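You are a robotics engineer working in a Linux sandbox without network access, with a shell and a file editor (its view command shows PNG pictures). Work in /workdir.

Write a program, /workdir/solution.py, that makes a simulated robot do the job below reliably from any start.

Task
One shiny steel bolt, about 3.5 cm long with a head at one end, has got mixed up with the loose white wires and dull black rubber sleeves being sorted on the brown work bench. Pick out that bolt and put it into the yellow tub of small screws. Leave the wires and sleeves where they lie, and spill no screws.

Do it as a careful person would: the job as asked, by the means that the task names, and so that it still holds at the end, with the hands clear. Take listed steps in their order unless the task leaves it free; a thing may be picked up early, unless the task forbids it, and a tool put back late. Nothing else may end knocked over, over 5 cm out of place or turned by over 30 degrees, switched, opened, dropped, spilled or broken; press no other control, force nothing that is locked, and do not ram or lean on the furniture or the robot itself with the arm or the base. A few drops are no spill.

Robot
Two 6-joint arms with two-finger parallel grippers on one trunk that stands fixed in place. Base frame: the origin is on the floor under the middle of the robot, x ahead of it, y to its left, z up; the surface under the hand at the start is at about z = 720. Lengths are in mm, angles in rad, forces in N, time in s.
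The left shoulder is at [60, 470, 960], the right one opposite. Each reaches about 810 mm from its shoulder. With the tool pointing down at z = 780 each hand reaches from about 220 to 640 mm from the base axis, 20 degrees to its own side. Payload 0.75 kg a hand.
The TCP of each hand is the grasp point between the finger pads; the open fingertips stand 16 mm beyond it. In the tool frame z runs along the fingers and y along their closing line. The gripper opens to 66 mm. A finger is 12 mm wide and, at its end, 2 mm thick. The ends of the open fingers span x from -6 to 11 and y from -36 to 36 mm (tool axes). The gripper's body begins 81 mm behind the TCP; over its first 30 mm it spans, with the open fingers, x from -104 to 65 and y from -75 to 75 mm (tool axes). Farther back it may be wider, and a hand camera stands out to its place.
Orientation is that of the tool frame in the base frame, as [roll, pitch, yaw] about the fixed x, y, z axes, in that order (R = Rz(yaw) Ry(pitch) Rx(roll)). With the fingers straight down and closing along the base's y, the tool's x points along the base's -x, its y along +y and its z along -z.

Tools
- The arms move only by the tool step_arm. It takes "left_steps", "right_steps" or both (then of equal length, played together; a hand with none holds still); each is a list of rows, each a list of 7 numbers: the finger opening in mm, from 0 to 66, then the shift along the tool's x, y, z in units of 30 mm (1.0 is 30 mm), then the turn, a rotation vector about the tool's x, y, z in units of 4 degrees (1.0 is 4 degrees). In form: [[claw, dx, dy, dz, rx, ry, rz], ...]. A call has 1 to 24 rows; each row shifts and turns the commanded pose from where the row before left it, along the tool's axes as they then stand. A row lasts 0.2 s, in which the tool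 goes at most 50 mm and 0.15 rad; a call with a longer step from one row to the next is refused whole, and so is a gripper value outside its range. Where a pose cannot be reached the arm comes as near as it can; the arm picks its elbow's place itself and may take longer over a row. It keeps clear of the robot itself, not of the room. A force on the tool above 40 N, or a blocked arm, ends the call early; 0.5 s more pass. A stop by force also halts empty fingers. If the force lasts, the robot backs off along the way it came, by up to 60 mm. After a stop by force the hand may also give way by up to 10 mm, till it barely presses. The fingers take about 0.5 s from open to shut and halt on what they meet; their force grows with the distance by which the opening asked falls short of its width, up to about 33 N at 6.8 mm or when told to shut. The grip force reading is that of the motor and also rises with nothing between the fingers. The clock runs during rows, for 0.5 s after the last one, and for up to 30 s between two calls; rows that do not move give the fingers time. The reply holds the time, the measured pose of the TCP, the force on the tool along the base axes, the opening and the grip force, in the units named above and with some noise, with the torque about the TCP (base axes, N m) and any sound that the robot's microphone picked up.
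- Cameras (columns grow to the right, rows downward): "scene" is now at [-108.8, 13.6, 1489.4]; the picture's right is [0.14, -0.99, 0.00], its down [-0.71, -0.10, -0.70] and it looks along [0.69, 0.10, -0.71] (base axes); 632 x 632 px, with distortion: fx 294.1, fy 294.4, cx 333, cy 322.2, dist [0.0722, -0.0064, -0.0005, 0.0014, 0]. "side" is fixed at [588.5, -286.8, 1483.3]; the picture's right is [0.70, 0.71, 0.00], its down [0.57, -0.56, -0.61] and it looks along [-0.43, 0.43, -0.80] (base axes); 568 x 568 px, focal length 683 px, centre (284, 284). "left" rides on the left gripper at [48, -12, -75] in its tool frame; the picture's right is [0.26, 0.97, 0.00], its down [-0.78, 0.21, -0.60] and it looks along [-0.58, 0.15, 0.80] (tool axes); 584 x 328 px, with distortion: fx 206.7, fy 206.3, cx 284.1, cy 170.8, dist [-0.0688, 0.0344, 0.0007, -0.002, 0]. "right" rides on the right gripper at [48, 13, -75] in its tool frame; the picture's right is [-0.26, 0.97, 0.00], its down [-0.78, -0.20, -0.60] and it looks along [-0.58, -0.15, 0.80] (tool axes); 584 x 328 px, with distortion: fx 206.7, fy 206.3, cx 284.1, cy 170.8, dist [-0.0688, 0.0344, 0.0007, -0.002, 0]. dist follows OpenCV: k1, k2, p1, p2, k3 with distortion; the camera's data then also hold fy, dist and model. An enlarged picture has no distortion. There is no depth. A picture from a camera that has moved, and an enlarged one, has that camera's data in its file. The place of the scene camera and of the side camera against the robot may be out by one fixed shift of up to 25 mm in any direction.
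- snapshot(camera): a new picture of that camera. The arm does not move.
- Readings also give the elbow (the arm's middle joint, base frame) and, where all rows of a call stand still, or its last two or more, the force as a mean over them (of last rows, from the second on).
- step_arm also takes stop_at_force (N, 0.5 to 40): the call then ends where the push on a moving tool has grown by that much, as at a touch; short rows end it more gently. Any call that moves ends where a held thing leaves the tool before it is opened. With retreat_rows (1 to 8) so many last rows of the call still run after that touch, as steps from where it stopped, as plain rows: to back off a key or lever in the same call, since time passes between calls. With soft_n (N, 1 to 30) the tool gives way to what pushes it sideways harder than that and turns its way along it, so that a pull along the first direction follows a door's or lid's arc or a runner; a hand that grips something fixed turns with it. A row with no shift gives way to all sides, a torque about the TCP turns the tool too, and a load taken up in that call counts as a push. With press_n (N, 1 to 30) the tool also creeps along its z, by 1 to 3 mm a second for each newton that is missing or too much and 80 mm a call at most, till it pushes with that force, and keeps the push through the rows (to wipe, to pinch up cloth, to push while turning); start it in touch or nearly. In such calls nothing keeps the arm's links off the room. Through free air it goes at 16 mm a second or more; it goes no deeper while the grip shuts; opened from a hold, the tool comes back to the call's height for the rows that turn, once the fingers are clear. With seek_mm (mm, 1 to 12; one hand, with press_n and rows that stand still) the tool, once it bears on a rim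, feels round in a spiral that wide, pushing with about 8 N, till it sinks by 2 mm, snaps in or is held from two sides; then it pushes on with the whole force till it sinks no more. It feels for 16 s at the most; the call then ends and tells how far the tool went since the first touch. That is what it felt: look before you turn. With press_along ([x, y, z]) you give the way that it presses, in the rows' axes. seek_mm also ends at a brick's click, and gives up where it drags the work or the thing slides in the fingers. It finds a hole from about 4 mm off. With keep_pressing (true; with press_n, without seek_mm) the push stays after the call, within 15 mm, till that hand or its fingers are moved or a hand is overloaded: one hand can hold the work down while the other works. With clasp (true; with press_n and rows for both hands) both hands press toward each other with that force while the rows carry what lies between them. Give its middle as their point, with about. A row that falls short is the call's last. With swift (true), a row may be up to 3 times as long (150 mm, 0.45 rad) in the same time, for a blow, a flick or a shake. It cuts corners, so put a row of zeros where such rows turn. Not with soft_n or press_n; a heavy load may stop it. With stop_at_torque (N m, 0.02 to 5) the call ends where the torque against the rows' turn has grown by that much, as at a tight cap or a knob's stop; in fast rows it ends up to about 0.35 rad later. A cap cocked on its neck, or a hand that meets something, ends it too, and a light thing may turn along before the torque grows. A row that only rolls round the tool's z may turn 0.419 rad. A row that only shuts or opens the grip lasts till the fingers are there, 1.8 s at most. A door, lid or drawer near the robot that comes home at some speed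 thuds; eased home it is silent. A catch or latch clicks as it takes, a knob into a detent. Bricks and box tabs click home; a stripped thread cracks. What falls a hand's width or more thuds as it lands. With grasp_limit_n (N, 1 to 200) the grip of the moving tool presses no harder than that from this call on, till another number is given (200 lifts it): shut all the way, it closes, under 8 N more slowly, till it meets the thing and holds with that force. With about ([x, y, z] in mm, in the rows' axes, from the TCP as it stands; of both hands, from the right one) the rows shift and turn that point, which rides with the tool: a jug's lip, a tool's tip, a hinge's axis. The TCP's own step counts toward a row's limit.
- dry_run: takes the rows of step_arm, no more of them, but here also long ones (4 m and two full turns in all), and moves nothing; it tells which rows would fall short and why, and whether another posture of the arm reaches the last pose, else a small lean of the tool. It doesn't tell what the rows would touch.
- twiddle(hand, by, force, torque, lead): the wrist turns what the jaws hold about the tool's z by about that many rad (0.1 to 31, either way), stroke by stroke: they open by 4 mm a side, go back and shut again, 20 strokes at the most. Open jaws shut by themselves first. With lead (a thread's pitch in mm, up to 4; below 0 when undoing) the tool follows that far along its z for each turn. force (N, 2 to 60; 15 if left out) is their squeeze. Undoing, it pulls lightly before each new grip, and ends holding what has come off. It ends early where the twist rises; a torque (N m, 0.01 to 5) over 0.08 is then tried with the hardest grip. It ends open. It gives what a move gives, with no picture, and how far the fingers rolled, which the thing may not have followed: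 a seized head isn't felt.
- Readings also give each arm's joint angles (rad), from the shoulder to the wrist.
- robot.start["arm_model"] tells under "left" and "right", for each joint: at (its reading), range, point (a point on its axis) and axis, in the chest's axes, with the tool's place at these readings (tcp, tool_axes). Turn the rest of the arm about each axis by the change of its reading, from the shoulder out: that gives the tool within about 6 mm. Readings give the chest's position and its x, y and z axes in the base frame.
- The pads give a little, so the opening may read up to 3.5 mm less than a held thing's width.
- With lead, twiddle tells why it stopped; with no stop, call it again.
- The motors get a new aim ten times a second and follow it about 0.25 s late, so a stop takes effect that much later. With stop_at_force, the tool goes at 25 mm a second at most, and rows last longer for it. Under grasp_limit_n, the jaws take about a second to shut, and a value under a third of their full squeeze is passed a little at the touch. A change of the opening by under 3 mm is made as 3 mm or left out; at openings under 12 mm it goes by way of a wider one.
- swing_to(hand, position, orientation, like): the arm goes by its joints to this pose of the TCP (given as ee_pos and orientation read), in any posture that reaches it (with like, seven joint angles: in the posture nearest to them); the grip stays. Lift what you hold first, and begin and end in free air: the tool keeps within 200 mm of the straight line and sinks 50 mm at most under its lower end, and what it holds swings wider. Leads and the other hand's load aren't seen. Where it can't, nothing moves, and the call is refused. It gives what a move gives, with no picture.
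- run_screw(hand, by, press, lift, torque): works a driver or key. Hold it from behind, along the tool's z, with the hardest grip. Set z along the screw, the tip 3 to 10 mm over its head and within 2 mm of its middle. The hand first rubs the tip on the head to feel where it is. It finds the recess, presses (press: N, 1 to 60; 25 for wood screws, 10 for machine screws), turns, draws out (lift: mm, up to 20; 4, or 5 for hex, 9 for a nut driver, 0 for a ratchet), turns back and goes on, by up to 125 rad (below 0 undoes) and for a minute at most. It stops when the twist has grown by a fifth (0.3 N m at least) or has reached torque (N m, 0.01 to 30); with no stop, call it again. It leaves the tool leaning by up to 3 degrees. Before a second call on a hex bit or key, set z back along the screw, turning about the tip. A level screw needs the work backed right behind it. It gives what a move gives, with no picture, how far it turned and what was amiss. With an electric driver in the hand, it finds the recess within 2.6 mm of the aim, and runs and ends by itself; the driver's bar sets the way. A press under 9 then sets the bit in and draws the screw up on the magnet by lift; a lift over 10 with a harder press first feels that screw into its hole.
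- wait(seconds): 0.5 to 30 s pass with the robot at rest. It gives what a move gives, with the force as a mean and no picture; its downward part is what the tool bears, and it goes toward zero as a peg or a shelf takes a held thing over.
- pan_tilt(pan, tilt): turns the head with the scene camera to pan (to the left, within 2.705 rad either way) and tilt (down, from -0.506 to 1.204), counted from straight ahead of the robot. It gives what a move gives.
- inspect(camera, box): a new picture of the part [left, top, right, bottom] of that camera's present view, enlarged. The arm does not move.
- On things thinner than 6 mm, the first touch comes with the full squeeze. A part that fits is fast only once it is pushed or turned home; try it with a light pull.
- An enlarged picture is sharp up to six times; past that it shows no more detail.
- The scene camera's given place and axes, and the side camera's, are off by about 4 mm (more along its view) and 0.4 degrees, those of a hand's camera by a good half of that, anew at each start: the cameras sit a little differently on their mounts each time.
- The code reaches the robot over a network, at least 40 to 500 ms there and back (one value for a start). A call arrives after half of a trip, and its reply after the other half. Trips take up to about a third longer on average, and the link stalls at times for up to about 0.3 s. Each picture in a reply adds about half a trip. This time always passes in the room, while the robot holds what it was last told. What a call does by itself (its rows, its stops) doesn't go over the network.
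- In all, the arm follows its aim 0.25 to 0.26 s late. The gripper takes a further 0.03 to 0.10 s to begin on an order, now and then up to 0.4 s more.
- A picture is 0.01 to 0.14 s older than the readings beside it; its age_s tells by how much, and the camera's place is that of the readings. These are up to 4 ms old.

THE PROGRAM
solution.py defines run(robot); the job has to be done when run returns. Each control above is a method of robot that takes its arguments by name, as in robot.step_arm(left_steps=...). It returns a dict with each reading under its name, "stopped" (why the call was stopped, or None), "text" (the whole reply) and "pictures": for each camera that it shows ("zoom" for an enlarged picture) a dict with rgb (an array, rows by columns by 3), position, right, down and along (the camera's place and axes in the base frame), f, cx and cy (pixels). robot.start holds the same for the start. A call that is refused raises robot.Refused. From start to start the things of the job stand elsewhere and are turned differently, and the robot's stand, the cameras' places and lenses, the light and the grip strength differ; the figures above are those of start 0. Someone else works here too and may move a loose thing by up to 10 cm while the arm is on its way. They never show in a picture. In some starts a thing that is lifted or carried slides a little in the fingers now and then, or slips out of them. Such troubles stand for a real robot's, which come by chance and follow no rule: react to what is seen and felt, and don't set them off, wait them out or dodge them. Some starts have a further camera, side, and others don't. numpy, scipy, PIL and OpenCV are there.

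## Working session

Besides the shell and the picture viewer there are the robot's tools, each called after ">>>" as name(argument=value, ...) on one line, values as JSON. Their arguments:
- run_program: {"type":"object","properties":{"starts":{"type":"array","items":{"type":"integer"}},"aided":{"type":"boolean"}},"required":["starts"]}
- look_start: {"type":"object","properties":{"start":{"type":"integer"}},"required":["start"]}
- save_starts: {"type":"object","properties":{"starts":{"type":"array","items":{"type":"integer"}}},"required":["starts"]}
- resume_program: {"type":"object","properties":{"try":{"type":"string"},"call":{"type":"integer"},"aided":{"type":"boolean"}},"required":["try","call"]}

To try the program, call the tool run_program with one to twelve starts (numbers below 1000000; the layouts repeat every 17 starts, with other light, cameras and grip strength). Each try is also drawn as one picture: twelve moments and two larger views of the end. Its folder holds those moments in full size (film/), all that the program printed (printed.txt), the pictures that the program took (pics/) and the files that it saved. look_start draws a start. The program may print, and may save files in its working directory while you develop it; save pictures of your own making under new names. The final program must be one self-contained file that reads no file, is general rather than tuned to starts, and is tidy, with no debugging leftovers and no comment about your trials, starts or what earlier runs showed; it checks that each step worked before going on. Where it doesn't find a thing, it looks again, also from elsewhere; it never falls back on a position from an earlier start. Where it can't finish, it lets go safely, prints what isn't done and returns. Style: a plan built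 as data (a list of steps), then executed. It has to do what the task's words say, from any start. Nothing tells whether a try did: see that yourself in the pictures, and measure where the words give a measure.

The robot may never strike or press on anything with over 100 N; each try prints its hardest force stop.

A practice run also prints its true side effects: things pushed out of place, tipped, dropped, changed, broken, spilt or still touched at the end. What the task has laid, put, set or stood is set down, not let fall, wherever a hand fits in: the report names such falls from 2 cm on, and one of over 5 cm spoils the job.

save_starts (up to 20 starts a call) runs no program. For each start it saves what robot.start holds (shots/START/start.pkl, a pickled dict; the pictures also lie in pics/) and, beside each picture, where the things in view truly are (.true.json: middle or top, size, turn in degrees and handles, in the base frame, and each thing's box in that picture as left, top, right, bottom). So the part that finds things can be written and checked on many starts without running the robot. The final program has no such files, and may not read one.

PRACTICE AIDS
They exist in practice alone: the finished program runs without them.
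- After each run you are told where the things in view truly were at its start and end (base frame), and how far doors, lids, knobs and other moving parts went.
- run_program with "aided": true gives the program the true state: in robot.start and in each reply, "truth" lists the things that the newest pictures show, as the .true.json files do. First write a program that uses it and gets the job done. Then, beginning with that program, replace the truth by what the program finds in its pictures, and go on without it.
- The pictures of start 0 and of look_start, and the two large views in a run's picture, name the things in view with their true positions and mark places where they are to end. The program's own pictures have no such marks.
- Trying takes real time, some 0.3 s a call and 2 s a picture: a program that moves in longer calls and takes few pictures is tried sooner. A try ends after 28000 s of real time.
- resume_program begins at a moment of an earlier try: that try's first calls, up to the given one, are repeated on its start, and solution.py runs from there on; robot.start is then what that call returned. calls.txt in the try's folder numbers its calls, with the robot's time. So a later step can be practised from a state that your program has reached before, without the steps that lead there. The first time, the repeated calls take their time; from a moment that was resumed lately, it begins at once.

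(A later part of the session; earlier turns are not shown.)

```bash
        for distances in ((68, 42, 20), (32, 20), (32, 20), (32, 20)):
            for distance in distances:
                arm.steer(self.hold.back(distance) + offset, self.hold.attitude, self.hold.opening)
                self.follow_bolt(arm)
            if self.is_lined_up(arm, 5):
                return
            miss = self.hold.point - arm.point
            offset += 0.5 * (miss - arm.axes[:, 2] * (miss @ arm.axes[:, 2]))
            arm.rise(BOLT_Z + 50)
        raise Setback("the fingers do not line up with the bolt")

    def grip(self, arm):
        if not arm.touch_down(BOLT_Z - 15, BOLT_Z + 9):
            raise Setback("no bench is felt beside the bolt")
        self.follow_bolt(arm)
        if not self.is_lined_up(arm, 8.5):
            raise Setback("the bolt is not between the fingers")
        size = BOLT_LENGTH if self.hold.endwise else BOLT_HEAD
        arm.set_fingers(size + 5)
        arm.press(4.0, rows=3)
        arm.set_fingers(0)
        if not size - 4.5 < arm.width < size + 2:
            raise Setback(f"the fingers shut to {arm.width:.1f} mm, which is not the bolt")
        self.holder, self.picked_at = arm, self.hold

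    def check_held(self, arm):
        if arm.width < BOLT_SHANK / 2:
            raise Setback("the bolt has slipped out of the fingers")

    def lift(self, arm):
        arm.rise(BOLT_Z + 28, SLOW)
        self.check_held(arm)

    # -- putting down

    def release_opening(self, arm):
        return arm.width + 12

    def let_go(self, arm):
        arm.set_fingers(self.release_opening(arm))
        self.holder = None

    def relay_place(self):
        """A bare place amid the things on the bench that both arms reach well, and what it costs."""
        view, tub = self.middle_tile, self.head_tub
        room = distance_transform_edt(view.shown & ~view.occupied() & ~view.yellow)[::6, ::6].ravel()
        places = view.xy[::6, ::6].reshape(-1, 2)
        on_bench = [*view.loose_things(), self.bolt.xy - self.shift,
                    *grid(tub.xy, tub.angle, FOOT_HALF, FOOT_HALF).reshape(-1, 2)]
        outline = cv2.convexHull(np.array(on_bench, np.float32))
        inside = np.array([cv2.pointPolygonTest(outline, tuple(map(float, xy)), False) > 0 for xy in places])
        cost = 2 * np.maximum(50 - room, 0) + 0.6 * np.maximum(95 - tub.outside_wall(places), 0)
        cost += 0.01 * np.linalg.norm(places + self.shift - self.bolt.xy, axis=1)
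        for arm in self.arms:
            stretch = np.linalg.norm(places + self.shift - arm.shoulder[:2], axis=1) - arm.reach
            cost += 0.45 * np.maximum(stretch + 15, 0)
        cost[~inside | (room < 30)] = math.inf
        return places[cost.argmin()] + self.shift, float(cost.min())

    def lay_down(self, arm, hold):
        """Carry the bolt to a place on the bench, set it down by touch and let go."""
        hand = (hand_points(arm.width) - PINCH) @ arm.axes.T
        way = np.linspace(arm.point, hold.back(30), 20)
        near_tub = min(self.tub.clearance(point + hand) for point in way) < 25
        height = TRAVEL_Z if near_tub or self.tub.outside_wall(arm.point[:2]) < 0 else BOLT_Z + 28
        arm.travel(hold.back_to(height), hold.attitude, pace=CARRY, height=height)
        for _ in range(2):
            arm.steer(hold.back(16))
        self.check_held(arm)
        if not arm.touch_down(BOLT_Z - 12, BOLT_Z + 18):
            raise Setback("no bench is felt where the bolt was to be laid")
        self.let_go(arm)
        self.bolt = replace(self.bolt, xy=hold.point[:2])
        arm.rise(BOLT_Z + 30, SLOW)

    def lay_for_other_arm(self, arm):
        place, cost = self.relay_place()
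        if cost == math.inf:
            raise Setback("there is no bare place that both arms reach")
        options = []
        for angle in np.radians(np.arange(0, 180, 30)):
            hold = arm.best_hold(at_level(place, BOLT_Z), [angle, angle + math.pi], 28, self.tub)
            laid = Bolt(place, angle + math.pi / 2 * self.hold.endwise)
            turn = abs(wrap(hold.attitude[2] - arm.attitude[2]))
            options.append((hold.cost + best_grip(self.other(arm), laid, self.tub).cost + 2 * turn, hold))
        self.lay_down(arm, min(options, key=lambda option: option[0])[1])

    def hover_over_tub(self, arm):
        self.other(arm).park()
        self.hold = best_release(arm, self.tub, self.release_opening(arm))
        for _ in range(4):
            if self.hold.cost > HOPELESS_COST:
                raise Setback(f"the {arm.name} hand has no safe way into the tub")
            arm.travel(self.hold.back_to(TRAVEL_Z), self.hold.attitude, pace=CARRY)
            self.check_held(arm)
            expected = self.tub
            tub = fit_tub(arm.look(), expected.xy, 200, arm.tcp)
            if tub and np.linalg.norm(tub.xy - expected.xy) < 30:
                turn = wrap(tub.angle - expected.angle, math.pi)
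                if abs(turn) < 0.25:
                    self.shift = tub.xy - self.head_tub.xy
                    point = at_level(tub.xy + turn2(expected.angle + turn) @ [0, self.hold.slide], RELEASE_Z)
                    self.hold = replace(self.hold, point=point, attitude=self.hold.attitude + [0, 0, turn])
                    return
            if not self.check_tub() and tub:
                self.head_tub = replace(tub, xy=tub.xy - self.shift)
            self.hold = best_release(arm, self.tub, self.release_opening(arm))
        raise Setback("the tub is not seen under the hand")

    def lower_into_tub(self, arm):
        for z in (RIM_Z + 15, RIM_Z - 15, RELEASE_Z + 18):
            arm.steer(self.hold.back_to(z), self.hold.attitude)
            if np.linalg.norm(np.cross(self.hold.point - arm.point, arm.axes[:, 2])) > 16:
                raise Setback("the hand has strayed from the middle of the tub")
        self.check_held(arm)
        arm.touch_down(RELEASE_Z + 4, RELEASE_Z + 22)
        self.check_held(arm)

    def release_in_tub(self, arm):
        self.let_go(arm)
        arm.rise(RIM_Z - 25, SLOW)
        opening = arm.opening
        arm.set_fingers(0)
        if arm.width > BOLT_SHANK / 2:
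            self.holder = arm
            raise Setback("something is still between the fingers")
        arm.set_fingers(opening)
        self.lost_at = arm.point[:2]

    def confirm(self):
        if self.scan_bench(TILES[:3])[0]:
            self.lost_at = None
            raise Setback("the bolt is still on the bench")
        self.in_tub = True

    # -- when a step fails

    def recover(self):
        """Note a lost bolt, free an empty hand and draw both hands up."""
        if self.holder and self.holder.width < BOLT_SHANK / 2:
            self.lost_at, self.holder = self.holder.point[:2], None
            self.bolt = replace(self.bolt, xy=self.lost_at)
        for arm in self.arms:
            if arm is not self.holder and arm.opening == 0:
                arm.set_fingers(self.release_opening(arm))
            arm.rise(TRAVEL_Z)

    def put_back(self):
        if self.holder:
            self.lay_down(self.holder, self.picked_at)


# ---------------------------------------------------------------- the plan

@dataclass
class Step:
    goal: str
    action: Callable
    arm: Arm = None


def survey_steps(job):
    steps = [Step("clear the view", job.clear_view), Step("find the tub", job.find_tub)]
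    return steps if job.holder else steps + [Step("find the bolt", job.find_bolt)]


def pick_steps(job, arm):
    return [Step("look at the bolt from above", job.hover_over_bolt, arm),
            Step("line up with the bolt", job.close_in, arm),
            Step("grip the bolt", job.grip, arm),
            Step("lift the bolt", job.lift, arm)]


def relay_steps(job, arm):
    return [Step("lay the bolt within the other arm's reach", job.lay_for_other_arm, arm),
            Step("clear the view", job.clear_view),
            Step("find the bolt", job.find_bolt)]


def delivery_steps(job, arm):
    return [Step("carry the bolt over the tub", job.hover_over_tub, arm),
            Step("lower it onto the screws", job.lower_into_tub, arm),
            Step("let go", job.release_in_tub, arm),
            Step("take the hands away", job.clear_view),
            Step("see that the bolt has left the bench", job.confirm)]


def build_plan(job):
    """The steps of the least awkward way to get the bolt from where it is into the tub."""
    if job.in_tub:
        return [Step("take the hands away", job.clear_view)]
    if job.holder:
        taking = {arm: 0 if arm is job.holder else math.inf for arm in job.arms}
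    else:
        taking = {arm: best_grip(arm, job.bolt, job.tub).cost for arm in job.arms}
    relaying = RELAY_COST + job.relay_place()[1]
    plans = []
    for arm in job.arms:
        helper = job.other(arm)
        placing = 2 * best_release(arm, job.tub, 20).cost
        take, helper_takes = ([] if job.holder else pick_steps(job, a) for a in (arm, helper))
        plans.append((taking[arm] + placing, take + delivery_steps(job, arm)))
        plans.append((taking[helper] + relaying + placing,
                      helper_takes + relay_steps(job, helper) + pick_steps(job, arm) + delivery_steps(job, arm)))
    return min(plans, key=lambda plan: plan[0])[1]


def execute(steps, robot):
    """Run the steps in order; tells whether all of them worked."""
    for step in steps:
        try:
            step.action(step.arm) if step.arm else step.action()
        except (Setback, robot.Refused) as trouble:
            print(f"Could not {step.goal}: {trouble}.")
            return False
    return True


def run(robot):
    job = Job(robot)
    for _ in range(ROUNDS):
        if execute(survey_steps(job), robot) and execute(build_plan(job), robot):
            print("Done: the bolt is in the yellow tub.")
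            return
        execute([Step("draw the hands up", job.recover)], robot)
    execute([Step("lay the bolt back on the bench", job.put_back)], robot)
    execute([Step("take the hands away", job.clear_view)], robot)
    print("Not done: the bolt is not in the yellow tub.")
EOF
cat > dev/tail.py <<'EOF'


# ---- dev logging
import pickle as _pk, time as _tm, traceback as _tb
_run=run
_LOG=[]; _TXT=[]
def _say(*a): _TXT.append(' '.join(str(x) for x in a))
class _Proxy:
    def __init__(s,r): s._r=r; s.start=r.start; s.Refused=r.Refused; s.last=dict(r.start); s.last.pop('pictures')
    def __getattr__(s,n):
        f=getattr(s._r,n)
        def g(**k):
            r=f(**k)
            if 't' in r: s.last={a:b for a,b in r.items() if a!='pictures'}
            if n=='step_arm':
                h='left' if 'left_steps' in k else 'right'; rows=k[h+'_steps']
                _say('   ',r['t'],h[0],len(rows),'P%g'%k['press_n'] if 'press_n' in k else '',np.round(r[h+'_ee_pos'],1).tolist(),r[h+'_contact_force'],'w',rows[-1][0],r[h+'_width'],r['stopped'] or '')
            else: _say('   ',n,k,'#%d'%len(_LOG))
            _LOG.append((n,k,r,s.last)); return r
        return g
def _wrap(cls,name,fmt):
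    f=getattr(cls,name) if cls else globals()[name]
    def g(*a,**k):
        r=f(*a,**k); _say('  >',name,fmt(r,a)); return r
    setattr(cls,name,g) if cls else globals().__setitem__(name,g)
_b=lambda b:None if b is None else f'({b.xy[0]:.0f},{b.xy[1]:.0f}) {math.degrees(b.angle):.0f}'+(f' sh{b.shape:.2f} th{b.thread:.1f}' if hasattr(b,'shape') else '')
_h=lambda h:f'{np.round(h.point).tolist()} att {np.round(np.degrees(h.attitude)).tolist()} w{h.opening:.0f} cost {h.cost:.1f} end {h.endwise} slide {h.slide}'
_wrap(BenchView,'bars',lambda r,a:[_b(b) for b in r[:2]])
_wrap(None,'fit_tub',lambda r,a:_b(r))
_wrap(Job,'choose_grip',lambda r,a:_h(a[0].hold))
_wrap(Job,'relay_place',lambda r,a:r)
_wrap(Job,'is_lined_up',lambda r,a:(r,np.round((a[0].hold.point-a[1].point)@a[1].axes,1).tolist()))
_wrap(None,'best_release',lambda r,a:a[0].name+' '+_h(r))
_ex=execute
def execute(steps,robot):
    for s in steps:
        _say('STEP',s.goal,s.arm.name if s.arm else '')
        if not _ex([s],robot): _say('FAILED'); return False
    return True
def run(robot):
    try: _run(_Proxy(robot))
    except Exception: print(_tb.format_exc()[-900:])
    finally:
        open('trace.txt','w').write('\n'.join(_TXT)+'\n'); _pk.dump((robot.start,_LOG),open('log2.pkl','wb'))
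EOF
cat > dev/mk.sh <<'EOF'
#!/bin/bash
cd /workdir; if [ "$1" = clean ]; then cp dev/main.py solution.py; else cat dev/main.py dev/tail.py $2 > solution.py; fi; python3 -c "import solution"
EOF
chmod +x dev/mk.sh; dev/mk.sh
cat > dev/v6.py <<'EOF'
from common import *
from main import *
import time,os
class R: pass
def mkrobot(s):
    r=R(); r.start=pickle.load(open(f'/workdir/shots/{s}/start.pkl','rb')); return r
if __name__=='__main__':
  L=pickle.load(open('runs/005_start3/log.pkl','rb')); last=None
  for tag,r in L[14:]:
    if 't' in r: last=r
    for cam,c in r.get('pictures',{}).items():
        p=Picture(c); piv=None
        if cam=='left':
            piv=np.array(last['left_ee_pos']); A=Rotation.from_euler('xyz',last['left_orientation']).as_matrix()
            for sd in (1,-1): p.hide(piv+finger_points(last['left_width'],sd)@A.T)
        t0=time.time(); t=fit_tub(p,np.array([376,175.]),200,piv)
        print(cam,c['position'],t and (np.round(t.xy-[376,175],1),round((np.degrees(t.angle)-162+90)%180-90)),round(time.time()-t0,2))
  for s in range(17):
    job=Job(mkrobot(s)); b=thing(s,'long bolt'); t=thing(s,'screw tub')
    bolt=Bolt(np.array(b['centre'][:2]),math.radians(b['yaw'])); tub=Tub(np.array(t['centre'][:2]),math.radians(t['yaw']))
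    t0=time.time(); o=f'{s} '
    for a in job.arms:
        g=best_grip(a,bolt,tub); r=best_release(a,tub,20)
        o+=f'| {a.name} grip {g.cost:.0f} {np.round(np.degrees(g.attitude))} {"E" if g.endwise else ""} rel {r.cost:.0f} {np.round(np.degrees(r.attitude))} {r.slide}'
    print(o,round(time.time()-t0,1))
EOF
python3 dev/v6.py
```

```text
left [324.1 175.8 948.8] (array([-1. ,  2.4]), 3) 0.13
zoom [-139.2   22.2 1459.9] None 0.11
left [326.2 175.7 884.4] (array([-0.2, -0.3]), 5) 0.18
left [326.7 175.7 820. ] None 0.01
zoom [-139.2   22.2 1459.9] None 0.12
left [326.6 176.3 818.5] None 0.01
left [323.5 179.8 955.7] (array([-0.8,  5.9]), 4) 0.16
left [323.9 179.9 957.5] (array([-4.5,  0. ]), 4) 0.2
zoom [-139.2   22.2 1459.9] None 0.11
0 | left grip 70 [-36.   1. 269.] E rel 3 [ 0.  0. 28.] 0| right grip 2 [ 0.  0. -1.]  rel 133 [10. -8. 28.] 25 0.2
1 | left grip 169 [-34. -13. 257.]  rel 1 [  0.   0. -23.] 0| right grip 1 [ 0.  0. 77.]  rel 133 [ 18.  -8. -23.] 0 0.2
2 | left grip 66 [-19. -31. -23.]  rel 1 [  0.   0. 290.] 0| right grip 2 [  0.   0. -23.]  rel 173 [ 15.  -5. 110.] 25 0.1
3 | left grip 15 [  6. -11.  28.]  rel 1 [  0.   0. 342.] 0| right grip 13 [  6. -11.  28.]  rel 694 [ 25. -21. 342.] 25 0.2
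4 | left grip 3 [ 0.  0. 28.]  rel 1 [  0.   0. 284.] 0| right grip 1 [ 0.  0. 28.]  rel 817 [ 34. -12. 104.] 25 0.1
5 | left grip 10 [ 1. -6.  6.]  rel 3 [  0.   0. 240.] 0| right grip 2 [0. 0. 6.]  rel 641 [ 31. -18.  60.] 0 0.1
6 | left grip 39 [-11. -17. 299.]  rel 9 [  0.   0. -49.] -25| right grip 20 [  8.  -1. 299.]  rel 2095 [ 33. -11. -49.] -25 0.2
7 | left grip 18 [-16.  -8. 298.]  rel 1 [  0.   0. 276.] 0| right grip 2 [  0.   0. 118.]  rel 10 [ 0.  0. 96.] 25 0.1
8 | left grip 1 [  0.   0. 334.]  rel 2 [ 0.  0. 14.] 0| right grip 53 [ 22. -11. 334.]  rel 685 [ 27. -24.  14.] 25 0.1
9 | left grip 66 [-30. -20. -57.] E rel 2 [ 0.  0. 22.] 0| right grip 0 [ 0.  0. 33.]  rel 725 [ 23. -30.  22.] 25 0.1
10 | left grip 28 [ -7.  -9. -96.]  rel 3 [   0.    0. -103.] 0| right grip 59 [35. -9. 84.]  rel 4698 [ 33. -18.  77.] -25 0.1
11 | left grip 12 [ -1.  -5. -98.]  rel 1 [  0.   0. -23.] 0| right grip 1 [ 0.  0. 82.]  rel 471 [ 23. -10. 157.] 0 0.1
12 | left grip 38 [-4. -3. 42.]  rel 2 [   0.    0. -100.] 0| right grip 12 [ 8. -9. 42.]  rel 596 [ 10. -12.  80.] -25 0.1
13 | left grip 38 [-35.  10. 254.]  rel 1 [  0.   0. 272.] 0| right grip 1 [ 0.  0. 74.]  rel 271 [ 12. -10.  92.] 25 0.1
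14 | left grip 9 [ 2. -6. 20.]  rel 0 [  0.   0. 308.] 0| right grip 1 [ 0.  0. 20.]  rel 76 [ 14.  -8. 308.] 0 0.1
15 | left grip 18 [-16.  -8. -65.]  rel 1 [  0.   0. -74.] 0| right grip 2 [  0.   0. 115.]  rel 306 [ 14.  -6. 106.] -25 0.1
16 | left grip 48 [ -26.    0. -113.]  rel 3 [ 0.  0. 25.] 0| right grip 1 [ 0.  0. 67.]  rel 671 [ 24. -28.  25.] 25 0.1
```

```bash
cd /workdir; ls; wc -l dev/main.py; cat dev/main.py
```

```text
dev
pics
runs
shots
solution.py
start0
983 dev/main.py
"""Pick the steel bolt out of the wires and sleeves and set it down in the yellow tub.

The head camera finds the tub and the bolt; the hand camera guides the fingers, and touch gives
the last millimetres. Where no arm reaches both well, one lays the bolt down for the other.
Lengths are in mm and angles in rad; places are in the base frame.
"""
import copy
import itertools
import math
from dataclasses import dataclass, replace
from typing import Callable

import cv2
import numpy as np
from scipy.ndimage import distance_transform_edt, maximum_filter
from scipy.optimize import least_squares
from scipy.spatial.transform import Rotation

# The things of the job.
BENCH_Z = 720.0
BOLT_LENGTH, BOLT_SHANK, BOLT_HEAD, THREAD_PITCH = 34.0, 6.5, 9.0, 2.4
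BOLT_Z = BENCH_Z + BOLT_HEAD / 2
RIM_Z = BENCH_Z + 80.0
RIM_HALF, FOOT_HALF = np.array([56.0, 89.0]), np.array([44.0, 77.0])
TUB_CORNER, TUB_WALL = 14.0, 7.0
RELEASE_Z = BENCH_Z + 21.0

# The robot.
FINGERTIP = 16.0
PINCH = np.array([1.0, 0.0, FINGERTIP - BOLT_HEAD / 2])
WIDE_OPEN = 66.0
SPARE_REACH = 22.0
MAX_TWIST = math.radians(120)
TRUNK_FRONT_X, TRUNK_TOP_Z = 175.0, 850.0
TRAVEL_Z = RIM_Z + 45.0
PARK = np.array([300.0, 330.0, 1020.0])
FAST, CARRY, SLOW = 36.0, 20.0, 9.0

# Looking and deciding.
TILES = [(x, y) for x in (350.0, 620.0) for y in (0.0, -270.0, 270.0)]
TILE_HALF = 170.0
CLEAR_THREAD = 3.2
RELAY_COST, HOPELESS_COST = 24.0, 400.0
ROUNDS = 10


class Setback(Exception):
    """A step did not work out; the job is looked at afresh."""


# ---------------------------------------------------------------- geometry

def heading(angle):
    return np.array([math.cos(angle), math.sin(angle)])


def turn2(angle):
    c, s = math.cos(angle), math.sin(angle)
    return np.array([[c, -s], [s, c]])


def wrap(angle, period=2 * math.pi):
    return (angle + period / 2) % period - period / 2


def at_level(xy, z):
    return np.concatenate([xy, np.full(np.shape(xy)[:-1] + (1,), z)], axis=-1)


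def grid(centre, angle, half, step):
    """Points of a turned rectangle; the first index runs along its heading."""
    along, across = (np.arange(-round(h / s), round(h / s) + 1) * s for h, s in zip(half, step))
    return np.stack(np.meshgrid(along, across, indexing="ij"), axis=-1) @ turn2(angle).T + centre


def tool_axes(attitude):
    """Axes of a downward tool from its attitude: the lean about x, the lean about y, the yaw."""
    turned = Rotation.from_rotvec([attitude[0], attitude[1], 0]) * Rotation.from_rotvec([0, 0, attitude[2]])
    return turned.as_matrix() * [-1, 1, -1]


def attitude_of(axes):
    lean = np.cross([0, 0, -1], axes[:, 2])
    lean *= math.atan2(np.linalg.norm(lean), -axes[2, 2]) / max(np.linalg.norm(lean), 1e-9)
    ahead = Rotation.from_rotvec(-lean).apply(-axes[:, 0])
    return np.array([lean[0], lean[1], math.atan2(ahead[1], ahead[0])])


def finger_points(opening, side):
    """The envelope of one finger, in the tool frame."""
    return np.array([(2 + x * min(8 + 0.32 * back, 30), side * (opening / 2 + y * (3 + 0.34 * back)), FINGERTIP - back)
                     for back in range(0, 97, 8) for x in (-1, -0.5, 0, 0.5, 1) for y in (0, 1)])


def hand_points(opening):
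    """The envelope of the hand from below, in the tool frame: fingers, rail, housing and camera."""
    parts = [((0, 0), (30, 75), -83), ((-70, 0), (34, 25), -88), ((52, 0), (12, 22), -68)]
    body = [at_level(grid(centre, 0, half, np.array(half) / np.ceil(np.array(half) / 10)), z).reshape(-1, 3)
            for centre, half, z in parts]
    return np.vstack([finger_points(opening, 1), finger_points(opening, -1), *body])


# ---------------------------------------------------------------- seeing

@dataclass
class Bolt:
    xy: np.ndarray
    angle: float
    shape: float = 0.0
    thread: float = 0.0

    def local(self, xy):
        return (xy - self.xy) @ turn2(self.angle)


@dataclass
class Tub:
    xy: np.ndarray
    angle: float

    def local(self, xy):
        return (xy - self.xy) @ turn2(self.angle)

    def outside_wall(self, xy, z=RIM_Z):
        """How far points lie outside the wall at their height; negative within it."""
        rise = np.clip((np.asarray(z) - BENCH_Z) / (RIM_Z - BENCH_Z - 10), 0, 1)[..., None]
        beyond = np.abs(self.local(xy)) - (FOOT_HALF + rise * (RIM_HALF - FOOT_HALF) - TUB_CORNER)
        return np.linalg.norm(np.maximum(beyond, 0), axis=-1) + np.minimum(beyond.max(axis=-1), 0) - TUB_CORNER

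    def clearance(self, points):
        """The least distance between these points and the wall."""
        outside = self.outside_wall(points[:, :2], points[:, 2])
        sideways = np.maximum(np.abs(outside + TUB_WALL / 2) - TUB_WALL / 2, 0)
        return float(np.hypot(sideways, np.maximum(points[:, 2] - RIM_Z, 0)).min())

    def outside_outline(self, eye, xy):
        """How far points on the rim's level lie outside the tub's outline as seen from the eye."""
        sides = np.radians(np.arange(0, 360, 6))
        normals = np.array([np.cos(sides), np.sin(sides)])
        shrink = (eye[2] - RIM_Z) / (eye[2] - BENCH_Z)
        rim = (RIM_HALF - TUB_CORNER) @ np.abs(normals) + TUB_CORNER
        foot = (FOOT_HALF - TUB_CORNER) @ np.abs(normals) + TUB_CORNER
        outline = np.maximum(rim, shrink * foot + (1 - shrink) * self.local(eye[:2]) @ normals)
        return (self.local(xy) @ normals - outline).max(axis=-1)

    def covers(self, eye, xy):
        """Whether the eye sees the tub where it looks for this place on the bench."""
        on_rim = eye[:2] + (xy - eye[:2]) * (eye[2] - RIM_Z) / (eye[2] - BOLT_Z)
        return self.outside_outline(eye, on_rim) < -3


class Picture:
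    """A camera picture with the geometry that ties it to the base frame."""

    def __init__(self, data):
        self.rgb = np.ascontiguousarray(data["rgb"])
        self.eye = np.array(data["position"], float)
        self.axes = np.array([data["right"], data["down"], data["along"]], float)
        self.focal = np.array([data["f"], data.get("fy") or data["f"]], float)
        self.middle = np.array([data["cx"], data["cy"]], float)
        self.dist = np.zeros(5) if data.get("dist") is None else np.array(data["dist"], float)
        self.size = np.array(self.rgb.shape[1::-1])
        self.hidden = np.zeros(self.rgb.shape[:2], np.uint8)

    def project(self, points):
        local = (points - self.eye) @ self.axes.T
        depth = np.maximum(local[..., 2], 0.5 * np.abs(local[..., :2]).max(axis=-1))
        x, y = local[..., 0] / depth, local[..., 1] / depth
        k1, k2, p1, p2, k3 = self.dist
        r = x * x + y * y
        gain = 1 + r * (k1 + r * (k2 + r * k3))
        bent = [x * gain + 2 * p1 * x * y + p2 * (r + 2 * x * x),
                y * gain + 2 * p2 * x * y + p1 * (r + 2 * y * y)]
        return self.middle + self.focal * np.stack(bent, axis=-1)

    def rays(self, pixels):
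        plain = (np.asarray(pixels, float) - self.middle) / self.focal
        plain = cv2.undistortPoints(plain.reshape(-1, 1, 2), np.eye(3), self.dist).reshape(-1, 2)
        return at_level(plain, 1.0) @ self.axes

    def box_around(self, centre, radius, z):
        """The part of the picture that shows a circle on the level z."""
        circle = np.array([centre + radius * heading(a) for a in np.radians(np.arange(0, 360, 30))])
        pixels = self.project(at_level(circle, z))
        low = np.clip(pixels.min(axis=0), 0, self.size - 40)
        high = np.clip(pixels.max(axis=0), low + 40, self.size)
        return [int(v) for v in (*low, *high)]

    def hide(self, points):
        """Leave out what a convex body covers."""
        cv2.fillConvexPoly(self.hidden, cv2.convexHull(self.project(points).astype(np.int32)), 1)

    def sample(self, xy, z):
        """Colours at a grid of points on the level z, and which of them the picture shows."""
        u, v = np.moveaxis(self.project(at_level(xy, z)), -1, 0).astype(np.float32)
        colours = cv2.remap(self.rgb, u, v, cv2.INTER_LINEAR, borderMode=cv2.BORDER_REPLICATE)
        hidden = cv2.remap(self.hidden, u, v, cv2.INTER_NEAREST, borderValue=1)
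        return colours.astype(np.float32), hidden == 0


def meet_level(eye, rays, z):
    return eye[:2] + rays[:, :2] * ((z - eye[2]) / np.minimum(rays[:, 2:], -1e-3))


def tints(colours):
    """Red over green and green over blue, as logarithms, which shadows hardly change."""
    logs = np.log(colours + 6.0)
    return logs[..., 0] - logs[..., 1], logs[..., 1] - logs[..., 2]


def is_brown(colours):
    red, yellow = tints(colours)
    return (red > 0.09) & (yellow < 0.35) & (colours[..., 0] > 30)


def is_yellow(colours):
    red, yellow = tints(colours)
    r, g, b = np.moveaxis(colours, -1, 0)
    return ((yellow > 0.6) & (red < 0.4 * yellow) & (g > 40)) | ((g - b > 50) & (r - g < 30))


def bar_kernel(angle):
    """Weights that favour a bolt-sized bar with bare bench around it, at 1 mm a cell."""
    along, across = np.moveaxis(np.abs(grid((0, 0), -angle, (25, 25), (1, 1))), -1, 0)

    def box(half_length, half_width):
        return np.clip(half_length + 0.5 - along, 0, 1) * np.clip(half_width + 0.5 - across, 0, 1)

    core = box(BOLT_LENGTH / 2, BOLT_SHANK / 2 - 0.5)
    flanks = box(BOLT_LENGTH / 2, 8) - box(BOLT_LENGTH / 2, BOLT_HEAD / 2)
    ends = box(BOLT_LENGTH / 2 + 6, 3) - box(BOLT_LENGTH / 2 + 1, 3)
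    return (core / core.sum() - 0.7 * flanks / flanks.sum() - 0.3 * ends / ends.sum()).astype(np.float32)


BAR_ANGLES = np.radians(np.arange(0, 180, 5))
BAR_KERNELS = [bar_kernel(angle) for angle in BAR_ANGLES]


def thread_strength(picture, xy, angle):
    """How far the ripple at the thread's pitch stands out from the other ripples along a bar."""
    colours, shown = picture.sample(grid(xy, angle, (12, 3), (0.25, 0.5)), BOLT_Z + 1)
    if shown.mean() < 0.4:
        return 0.0
    light = np.log(colours.mean(axis=-1) + 10)
    light -= cv2.GaussianBlur(light, (1, 0), sigmaX=0.1, sigmaY=6)
    power = (np.abs(np.fft.rfft(light * np.hanning(len(light))[:, None], 512, axis=0)) ** 2).mean(axis=1)
    ripple = np.fft.rfftfreq(512, 0.25) * THREAD_PITCH
    near = np.abs(ripple - 1) < 0.13
    beside = (np.abs(ripple - 1) > 0.28) & (ripple > 0.45) & (ripple < 1.6)
    return float(np.sqrt(power[near].max() / (power[beside].mean() + 0.02)))


class BenchView:
    """A square of the bench as seen from straight above, at 1 mm a cell."""

    def __init__(self, picture, centre, half):
        self.picture = picture
        self.xy = grid(centre, 0, (half, half), (1, 1))
        colours, shown = picture.sample(grid(centre, 0, (half, half), (0.5, 0.5)), BOLT_Z)
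        colours = cv2.GaussianBlur(colours, (0, 0), 1.2)[::2, ::2]
        self.shown = shown[::2, ::2]
        self.yellow = is_yellow(colours)
        red, yellow = tints(colours)
        brown = self.shown & is_brown(colours)
        self.foreign = self.steel = np.zeros_like(red)
        if brown.sum() > 200:
            bench_red, warmth = np.median(red[brown]), yellow - np.median(yellow[brown])
            self.foreign = np.clip((bench_red - red) / (0.6 * bench_red), -0.2, 1) * self.shown
            self.steel = self.foreign * np.clip((warmth + 0.14) / 0.08, 0, 1) * np.clip((0.6 - warmth) / 0.2, 0, 1)

    def bars(self, tub):
        """The bolt-like bars outside the tub, the one with the clearest thread first."""
        fits = np.array([cv2.filter2D(self.steel, -1, k, borderType=cv2.BORDER_CONSTANT) for k in BAR_KERNELS])
        best = fits.max(axis=0)
        peaks = [tuple(p) for p in np.argwhere((best == maximum_filter(best, 13)) & (best > 0.25))]
        peaks = [p for p in peaks if not self.among_screws(self.xy[p], tub)]
        found = []
        for i, j in sorted(peaks, key=lambda p: -best[p])[:12]:
            xy, angle = self.xy[i, j], BAR_ANGLES[fits[:, i, j].argmax()]
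            found.append(Bolt(xy, angle, float(best[i, j]), thread_strength(self.picture, xy, angle)))
        return sorted(found, key=lambda bar: -bar.thread * bar.shape)

    def among_screws(self, xy, tub):
        """Whether a place near the tub lacks the bare bench that surrounds a loose bolt."""
        if tub.outside_wall(xy) > 110:
            return False
        around = (np.linalg.norm(self.xy - xy, axis=-1) < 20) & self.shown
        bare = around & (self.foreign < 0.4) & ~self.yellow
        return bare.sum() < (0.5 if tub.covers(self.picture.eye, xy) else 0.25) * max(around.sum(), 1)

    def occupied(self):
        """The cells that show something other than bare bench."""
        return cv2.morphologyEx((self.foreign > 0.7).astype(np.uint8), cv2.MORPH_OPEN, np.ones((2, 2), np.uint8)) > 0

    def neighbours(self, bolt):
        """Points of the other loose things near the bolt, in the bolt's own axes."""
        points = bolt.local(self.xy[self.occupied() & ~self.yellow])
        own = np.all(np.abs(points) < [BOLT_LENGTH / 2 + 4, BOLT_HEAD / 2 + 2], axis=1)
        return points[~own & (np.linalg.norm(points, axis=1) < 50)]

    def loose_things(self):
        """The middles of all patches of the size of a wire, a sleeve or the bolt."""
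        count, labels, stats, _ = cv2.connectedComponentsWithStats((self.occupied() | ~self.shown).astype(np.uint8))
        return [self.xy[labels == k].mean(axis=0) for k in range(1, count)
                if 120 < stats[k, cv2.CC_STAT_AREA] < 600 and stats[k, 2:4].max() < 70]


def tub_edge(picture, near, radius):
    """Rays to the border between the bench and the largest yellow thing around a place."""
    colours = cv2.GaussianBlur(picture.rgb.astype(np.float32), (0, 0), 0.8)
    free = picture.hidden == 0
    bench = cv2.erode((is_brown(colours) & free).astype(np.uint8), np.ones((2, 2), np.uint8))
    by_bench = cv2.dilate(bench, np.ones((9, 9), np.uint8)) > 0
    patches = []
    for contour in cv2.findContours((is_yellow(colours) & free).astype(np.uint8), cv2.RETR_EXTERNAL,
                                    cv2.CHAIN_APPROX_NONE)[0]:
        pixels = contour[:, 0]
        rays = picture.rays(pixels)
        edge = meet_level(picture.eye, rays, RIM_Z)
        area, middle = cv2.contourArea(edge.astype(np.float32)), np.median(edge, axis=0)
        true_edge = by_bench[pixels[:, 1], pixels[:, 0]] & np.all((pixels > 1) & (pixels < picture.size - 2), axis=1)
        if area > 100 and np.linalg.norm(middle - near) < radius and true_edge.any():
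            patches.append((area, middle, rays[true_edge]))
    if not patches:
        return np.zeros((0, 3))
    largest = max(patches, key=lambda patch: patch[0])[1]
    rays = np.vstack([rays for _, middle, rays in patches if np.linalg.norm(middle - largest) < 180])
    return rays[np.unique(np.round(meet_level(picture.eye, rays, RIM_Z) / 4), axis=0, return_index=True)[1]]


def fit_tub(picture, near, radius, pivot=None):
    """The tub that explains the yellow outline, or None.

    A hand camera is given with its TCP as the pivot: the hand's true lean and height are then fitted too.
< truncated lines 343-665 >
...b.xy)
        tub = arm and fit_tub(arm.look(), self.tub.xy, 150, arm.tcp)
        if tub:
            self.shift = tub.xy - self.head_tub.xy
        tub = self.tub
        leads = [(bar.xy + self.shift, None) for bar in doubtful[:3] if bar.shape > 0.5]
        round_tub = [turn2(tub.angle) @ (side * (RIM_HALF + 30)) for side in np.array(
            [(1, -0.6), (1, 0.6), (0, 1), (-1, 0.6), (-1, -0.6), (0, -1)])]
        leads += [(tub.xy + offset, math.atan2(-offset[1], -offset[0])) for offset in round_tub]
        if not self.fell_over_tub():
            middle = np.array(TILES[0]) if self.bolt is None else self.bolt.xy
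            further = grid(middle, 0, (120, 240), (120, 120)).reshape(-1, 2)
            leads += [(xy, None) for xy in sorted(further, key=lambda xy: np.linalg.norm(xy - middle))
                      if tub.outside_wall(xy) > 0]
        for xy, yaw in leads:
            arm = self.hover_to_look(np.maximum(xy, [TRUNK_FRONT_X + 60, -np.inf]), yaw)
            bolt = arm and self.spot_bolt(arm, xy, 95)[0]
            if bolt:
                return bolt
        return None

    def fell_over_tub(self):
        return self.lost_at is not None and self.tub.outside_wall(self.lost_at) < 15

    def find_bolt(self):
        self.head_bolt, doubtful = self.scan_bench()
        if self.head_bolt:
            bolt = replace(self.head_bolt, xy=self.head_bolt.xy + self.shift)
        else:
            bolt = self.search_by_hand(doubtful)
        if bolt:
            self.bolt, self.lost_at = bolt, None
        elif self.fell_over_tub():
            print("The bolt left the fingers over the tub and is nowhere on the bench: it lies among the screws.")
            self.in_tub = True
        else:
            raise Setback("the bolt is not to be seen")

    # -- picking

    def other(self, arm):
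        return self.arms[1 - self.arms.index(arm)]

    def hover_over_bolt(self, arm):
        self.other(arm).park()
        self.choose_grip(arm)
        for _ in range(3):
            arm.travel(self.hold.back_to(TRAVEL_Z), self.hold.attitude, WIDE_OPEN)
            bolt, view = self.spot_bolt(arm, self.bolt.xy, 70)
            if bolt is None or np.linalg.norm(bolt.xy - self.bolt.xy) > 55:
                if bolt is None and self.head_bolt:
                    self.false_leads.append(self.head_bolt.xy)
                raise Setback("the bolt is not where it was seen")
            if self.head_bolt and not self.head_still_sees_bolt():
                raise Setback("the bolt has been moved")
            self.check_tub()
            self.take_sighting(bolt)
            self.choose_grip(arm, view.neighbours(bolt))
            if Rotation.from_matrix(tool_axes(arm.attitude).T @ tool_axes(self.hold.attitude)).magnitude() < 0.25:
                return
        arm.travel(self.hold.back_to(TRAVEL_Z), self.hold.attitude)

    def head_still_sees_bolt(self):
        """False only where the head camera shows bare bench in the bolt's place."""
        view = BenchView(self.head_zoom(self.head_bolt.xy, 100), self.head_bolt.xy, 60)
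        shank = np.all(np.abs(self.head_bolt.local(view.xy)) < [BOLT_LENGTH / 2, 2], axis=-1)
        return view.foreign[shank].mean() > 0.35

    def take_sighting(self, bolt):
        self.bolt = bolt
        if self.head_bolt:
            self.shift = bolt.xy - self.head_bolt.xy

    def choose_grip(self, arm, *neighbours):
        self.hold = best_grip(arm, self.bolt, self.tub, *neighbours)
        if self.hold.cost > HOPELESS_COST:
            raise Setback(f"the {arm.name} hand has no safe way to the bolt")

    def follow_bolt(self, arm):
        """Look again from nearer and carry the hold along with what is seen."""
        bars = BenchView(arm.look(self.bolt.xy, 32), self.bolt.xy, 45).bars(self.tub)
        for bar in bars:
            turn = wrap(bar.angle - self.bolt.angle, math.pi)
            gap = np.linalg.norm(bar.xy - self.bolt.xy)
            if abs(turn) < 0.35 and (bar.thread > CLEAR_THREAD and gap < 20 or bar.shape > 0.5 and gap < 8):
                self.take_sighting(replace(bar, angle=self.bolt.angle + turn))
                point = at_level(bar.xy + self.hold.slide * heading(self.bolt.angle), BOLT_Z)
                self.hold = replace(self.hold, point=point, attitude=self.hold.attitude + [0, 0, turn])
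                return
        raise Setback("the bolt is no longer under the hand")

    def is_lined_up(self, arm, tolerance):
        """Whether the fingers, going straight on, pass on both sides of the bolt near its middle."""
        along, across, _ = np.abs((self.hold.point - arm.point) @ arm.axes)
        gap = (self.hold.opening - (BOLT_LENGTH if self.hold.endwise else BOLT_HEAD)) / 2
        return along < tolerance * (0.7 if self.hold.endwise else 1) and across < gap * tolerance / 9

    def close_in(self, arm):
        offset = np.zeros(3)
        for distances in ((68, 42, 20), (32, 20), (32, 20), (32, 20)):
            for distance in distances:
                arm.steer(self.hold.back(distance) + offset, self.hold.attitude, self.hold.opening)
                self.follow_bolt(arm)
            if self.is_lined_up(arm, 5):
                return
            miss = self.hold.point - arm.point
            offset += 0.5 * (miss - arm.axes[:, 2] * (miss @ arm.axes[:, 2]))
            arm.rise(BOLT_Z + 50)
        raise Setback("the fingers do not line up with the bolt")

    def grip(self, arm):
        if not arm.touch_down(BOLT_Z - 15, BOLT_Z + 9):
            raise Setback("no bench is felt beside the bolt")
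        self.follow_bolt(arm)
        if not self.is_lined_up(arm, 8.5):
            raise Setback("the bolt is not between the fingers")
        size = BOLT_LENGTH if self.hold.endwise else BOLT_HEAD
        arm.set_fingers(size + 5)
        arm.press(4.0, rows=3)
        arm.set_fingers(0)
        if not size - 4.5 < arm.width < size + 2:
            raise Setback(f"the fingers shut to {arm.width:.1f} mm, which is not the bolt")
        self.holder, self.picked_at = arm, self.hold

    def check_held(self, arm):
        if arm.width < BOLT_SHANK / 2:
            raise Setback("the bolt has slipped out of the fingers")

    def lift(self, arm):
        arm.rise(BOLT_Z + 28, SLOW)
        self.check_held(arm)

    # -- putting down

    def release_opening(self, arm):
        return arm.width + 12

    def let_go(self, arm):
        arm.set_fingers(self.release_opening(arm))
        self.holder = None

    def relay_place(self):
        """A bare place amid the things on the bench that both arms reach well, and what it costs."""
        view, tub = self.middle_tile, self.head_tub
        room = distance_transform_edt(view.shown & ~view.occupied() & ~view.yellow)[::6, ::6].ravel()
        places = view.xy[::6, ::6].reshape(-1, 2)
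        on_bench = [*view.loose_things(), self.bolt.xy - self.shift,
                    *grid(tub.xy, tub.angle, FOOT_HALF, FOOT_HALF).reshape(-1, 2)]
        outline = cv2.convexHull(np.array(on_bench, np.float32))
        inside = np.array([cv2.pointPolygonTest(outline, tuple(map(float, xy)), False) > 0 for xy in places])
        cost = 2 * np.maximum(50 - room, 0) + 0.6 * np.maximum(95 - tub.outside_wall(places), 0)
        cost += 0.01 * np.linalg.norm(places + self.shift - self.bolt.xy, axis=1)
        for arm in self.arms:
            stretch = np.linalg.norm(places + self.shift - arm.shoulder[:2], axis=1) - arm.reach
            cost += 0.45 * np.maximum(stretch + 15, 0)
        cost[~inside | (room < 30)] = math.inf
        return places[cost.argmin()] + self.shift, float(cost.min())

    def lay_down(self, arm, hold):
        """Carry the bolt to a place on the bench, set it down by touch and let go."""
        hand = (hand_points(arm.width) - PINCH) @ arm.axes.T
        way = np.linspace(arm.point, hold.back(30), 20)
        near_tub = min(self.tub.clearance(point + hand) for point in way) < 25
        height = TRAVEL_Z if near_tub or self.tub.outside_wall(arm.point[:2]) < 0 else BOLT_Z + 28
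        arm.travel(hold.back_to(height), hold.attitude, pace=CARRY, height=height)
        for _ in range(2):
            arm.steer(hold.back(16))
        self.check_held(arm)
        if not arm.touch_down(BOLT_Z - 12, BOLT_Z + 18):
            raise Setback("no bench is felt where the bolt was to be laid")
        self.let_go(arm)
        self.bolt = replace(self.bolt, xy=hold.point[:2])
        arm.rise(BOLT_Z + 30, SLOW)

    def lay_for_other_arm(self, arm):
        place, cost = self.relay_place()
        if cost == math.inf:
            raise Setback("there is no bare place that both arms reach")
        options = []
        for angle in np.radians(np.arange(0, 180, 30)):
            hold = arm.best_hold(at_level(place, BOLT_Z), [angle, angle + math.pi], 28, self.tub)
            laid = Bolt(place, angle + math.pi / 2 * self.hold.endwise)
            turn = abs(wrap(hold.attitude[2] - arm.attitude[2]))
            options.append((hold.cost + best_grip(self.other(arm), laid, self.tub).cost + 2 * turn, hold))
        self.lay_down(arm, min(options, key=lambda option: option[0])[1])

    def hover_over_tub(self, arm):
        self.other(arm).park()
        self.hold = best_release(arm, self.tub, self.release_opening(arm))
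        for _ in range(4):
            if self.hold.cost > HOPELESS_COST:
                raise Setback(f"the {arm.name} hand has no safe way into the tub")
            arm.travel(self.hold.back_to(TRAVEL_Z), self.hold.attitude, pace=CARRY)
            self.check_held(arm)
            expected = self.tub
            tub = fit_tub(arm.look(), expected.xy, 200, arm.tcp)
            if tub and np.linalg.norm(tub.xy - expected.xy) < 30:
                turn = wrap(tub.angle - expected.angle, math.pi)
                if abs(turn) < 0.25:
                    self.shift = tub.xy - self.head_tub.xy
                    point = at_level(tub.xy + turn2(expected.angle + turn) @ [0, self.hold.slide], RELEASE_Z)
                    self.hold = replace(self.hold, point=point, attitude=self.hold.attitude + [0, 0, turn])
                    return
            if not self.check_tub() and tub:
                self.head_tub = replace(tub, xy=tub.xy - self.shift)
            self.hold = best_release(arm, self.tub, self.release_opening(arm))
        raise Setback("the tub is not seen under the hand")

    def lower_into_tub(self, arm):
        for z in (RIM_Z + 15, RIM_Z - 15, RELEASE_Z + 18):
            arm.steer(self.hold.back_to(z), self.hold.attitude)
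            if np.linalg.norm(np.cross(self.hold.point - arm.point, arm.axes[:, 2])) > 16:
                raise Setback("the hand has strayed from the middle of the tub")
        self.check_held(arm)
        arm.touch_down(RELEASE_Z + 4, RELEASE_Z + 22)
        self.check_held(arm)

    def release_in_tub(self, arm):
        self.let_go(arm)
        arm.rise(RIM_Z - 25, SLOW)
        opening = arm.opening
        arm.set_fingers(0)
        if arm.width > BOLT_SHANK / 2:
            self.holder = arm
            raise Setback("something is still between the fingers")
        arm.set_fingers(opening)
        self.lost_at = arm.point[:2]

    def confirm(self):
        if self.scan_bench(TILES[:3])[0]:
            self.lost_at = None
            raise Setback("the bolt is still on the bench")
        self.in_tub = True

    # -- when a step fails

    def recover(self):
        """Note a lost bolt, free an empty hand and draw both hands up."""
        if self.holder and self.holder.width < BOLT_SHANK / 2:
            self.lost_at, self.holder = self.holder.point[:2], None
            self.bolt = replace(self.bolt, xy=self.lost_at)
        for arm in self.arms:
            if arm is not self.holder and arm.opening == 0:
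                arm.set_fingers(self.release_opening(arm))
            arm.rise(TRAVEL_Z)

    def put_back(self):
        if self.holder:
            self.lay_down(self.holder, self.picked_at)


# ---------------------------------------------------------------- the plan

@dataclass
class Step:
    goal: str
    action: Callable
    arm: Arm = None


def survey_steps(job):
    steps = [Step("clear the view", job.clear_view), Step("find the tub", job.find_tub)]
    return steps if job.holder else steps + [Step("find the bolt", job.find_bolt)]


def pick_steps(job, arm):
    return [Step("look at the bolt from above", job.hover_over_bolt, arm),
            Step("line up with the bolt", job.close_in, arm),
            Step("grip the bolt", job.grip, arm),
            Step("lift the bolt", job.lift, arm)]


def relay_steps(job, arm):
    return [Step("lay the bolt within the other arm's reach", job.lay_for_other_arm, arm),
            Step("clear the view", job.clear_view),
            Step("find the bolt", job.find_bolt)]


def delivery_steps(job, arm):
    return [Step("carry the bolt over the tub", job.hover_over_tub, arm),
            Step("lower it onto the screws", job.lower_into_tub, arm),
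            Step("let go", job.release_in_tub, arm),
            Step("take the hands away", job.clear_view),
            Step("see that the bolt has left the bench", job.confirm)]


def build_plan(job):
    """The steps of the least awkward way to get the bolt from where it is into the tub."""
    if job.in_tub:
        return [Step("take the hands away", job.clear_view)]
    if job.holder:
        taking = {arm: 0 if arm is job.holder else math.inf for arm in job.arms}
    else:
        taking = {arm: best_grip(arm, job.bolt, job.tub).cost for arm in job.arms}
    relaying = RELAY_COST + job.relay_place()[1]
    plans = []
    for arm in job.arms:
        helper = job.other(arm)
        placing = 2 * best_release(arm, job.tub, 20).cost
        take, helper_takes = ([] if job.holder else pick_steps(job, a) for a in (arm, helper))
        plans.append((taking[arm] + placing, take + delivery_steps(job, arm)))
        plans.append((taking[helper] + relaying + placing,
                      helper_takes + relay_steps(job, helper) + pick_steps(job, arm) + delivery_steps(job, arm)))
    return min(plans, key=lambda plan: plan[0])[1]


def execute(steps, robot):
    """Run the steps in order; tells whether all of them worked."""
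    for step in steps:
        try:
            step.action(step.arm) if step.arm else step.action()
        except (Setback, robot.Refused) as trouble:
            print(f"Could not {step.goal}: {trouble}.")
            return False
    return True


def run(robot):
    job = Job(robot)
    for _ in range(ROUNDS):
        if execute(survey_steps(job), robot) and execute(build_plan(job), robot):
            print("Done: the bolt is in the yellow tub.")
            return
        execute([Step("draw the hands up", job.recover)], robot)
    execute([Step("lay the bolt back on the bench", job.put_back)], robot)
    execute([Step("take the hands away", job.clear_view)], robot)
    print("Not done: the bolt is not in the yellow tub.")
```

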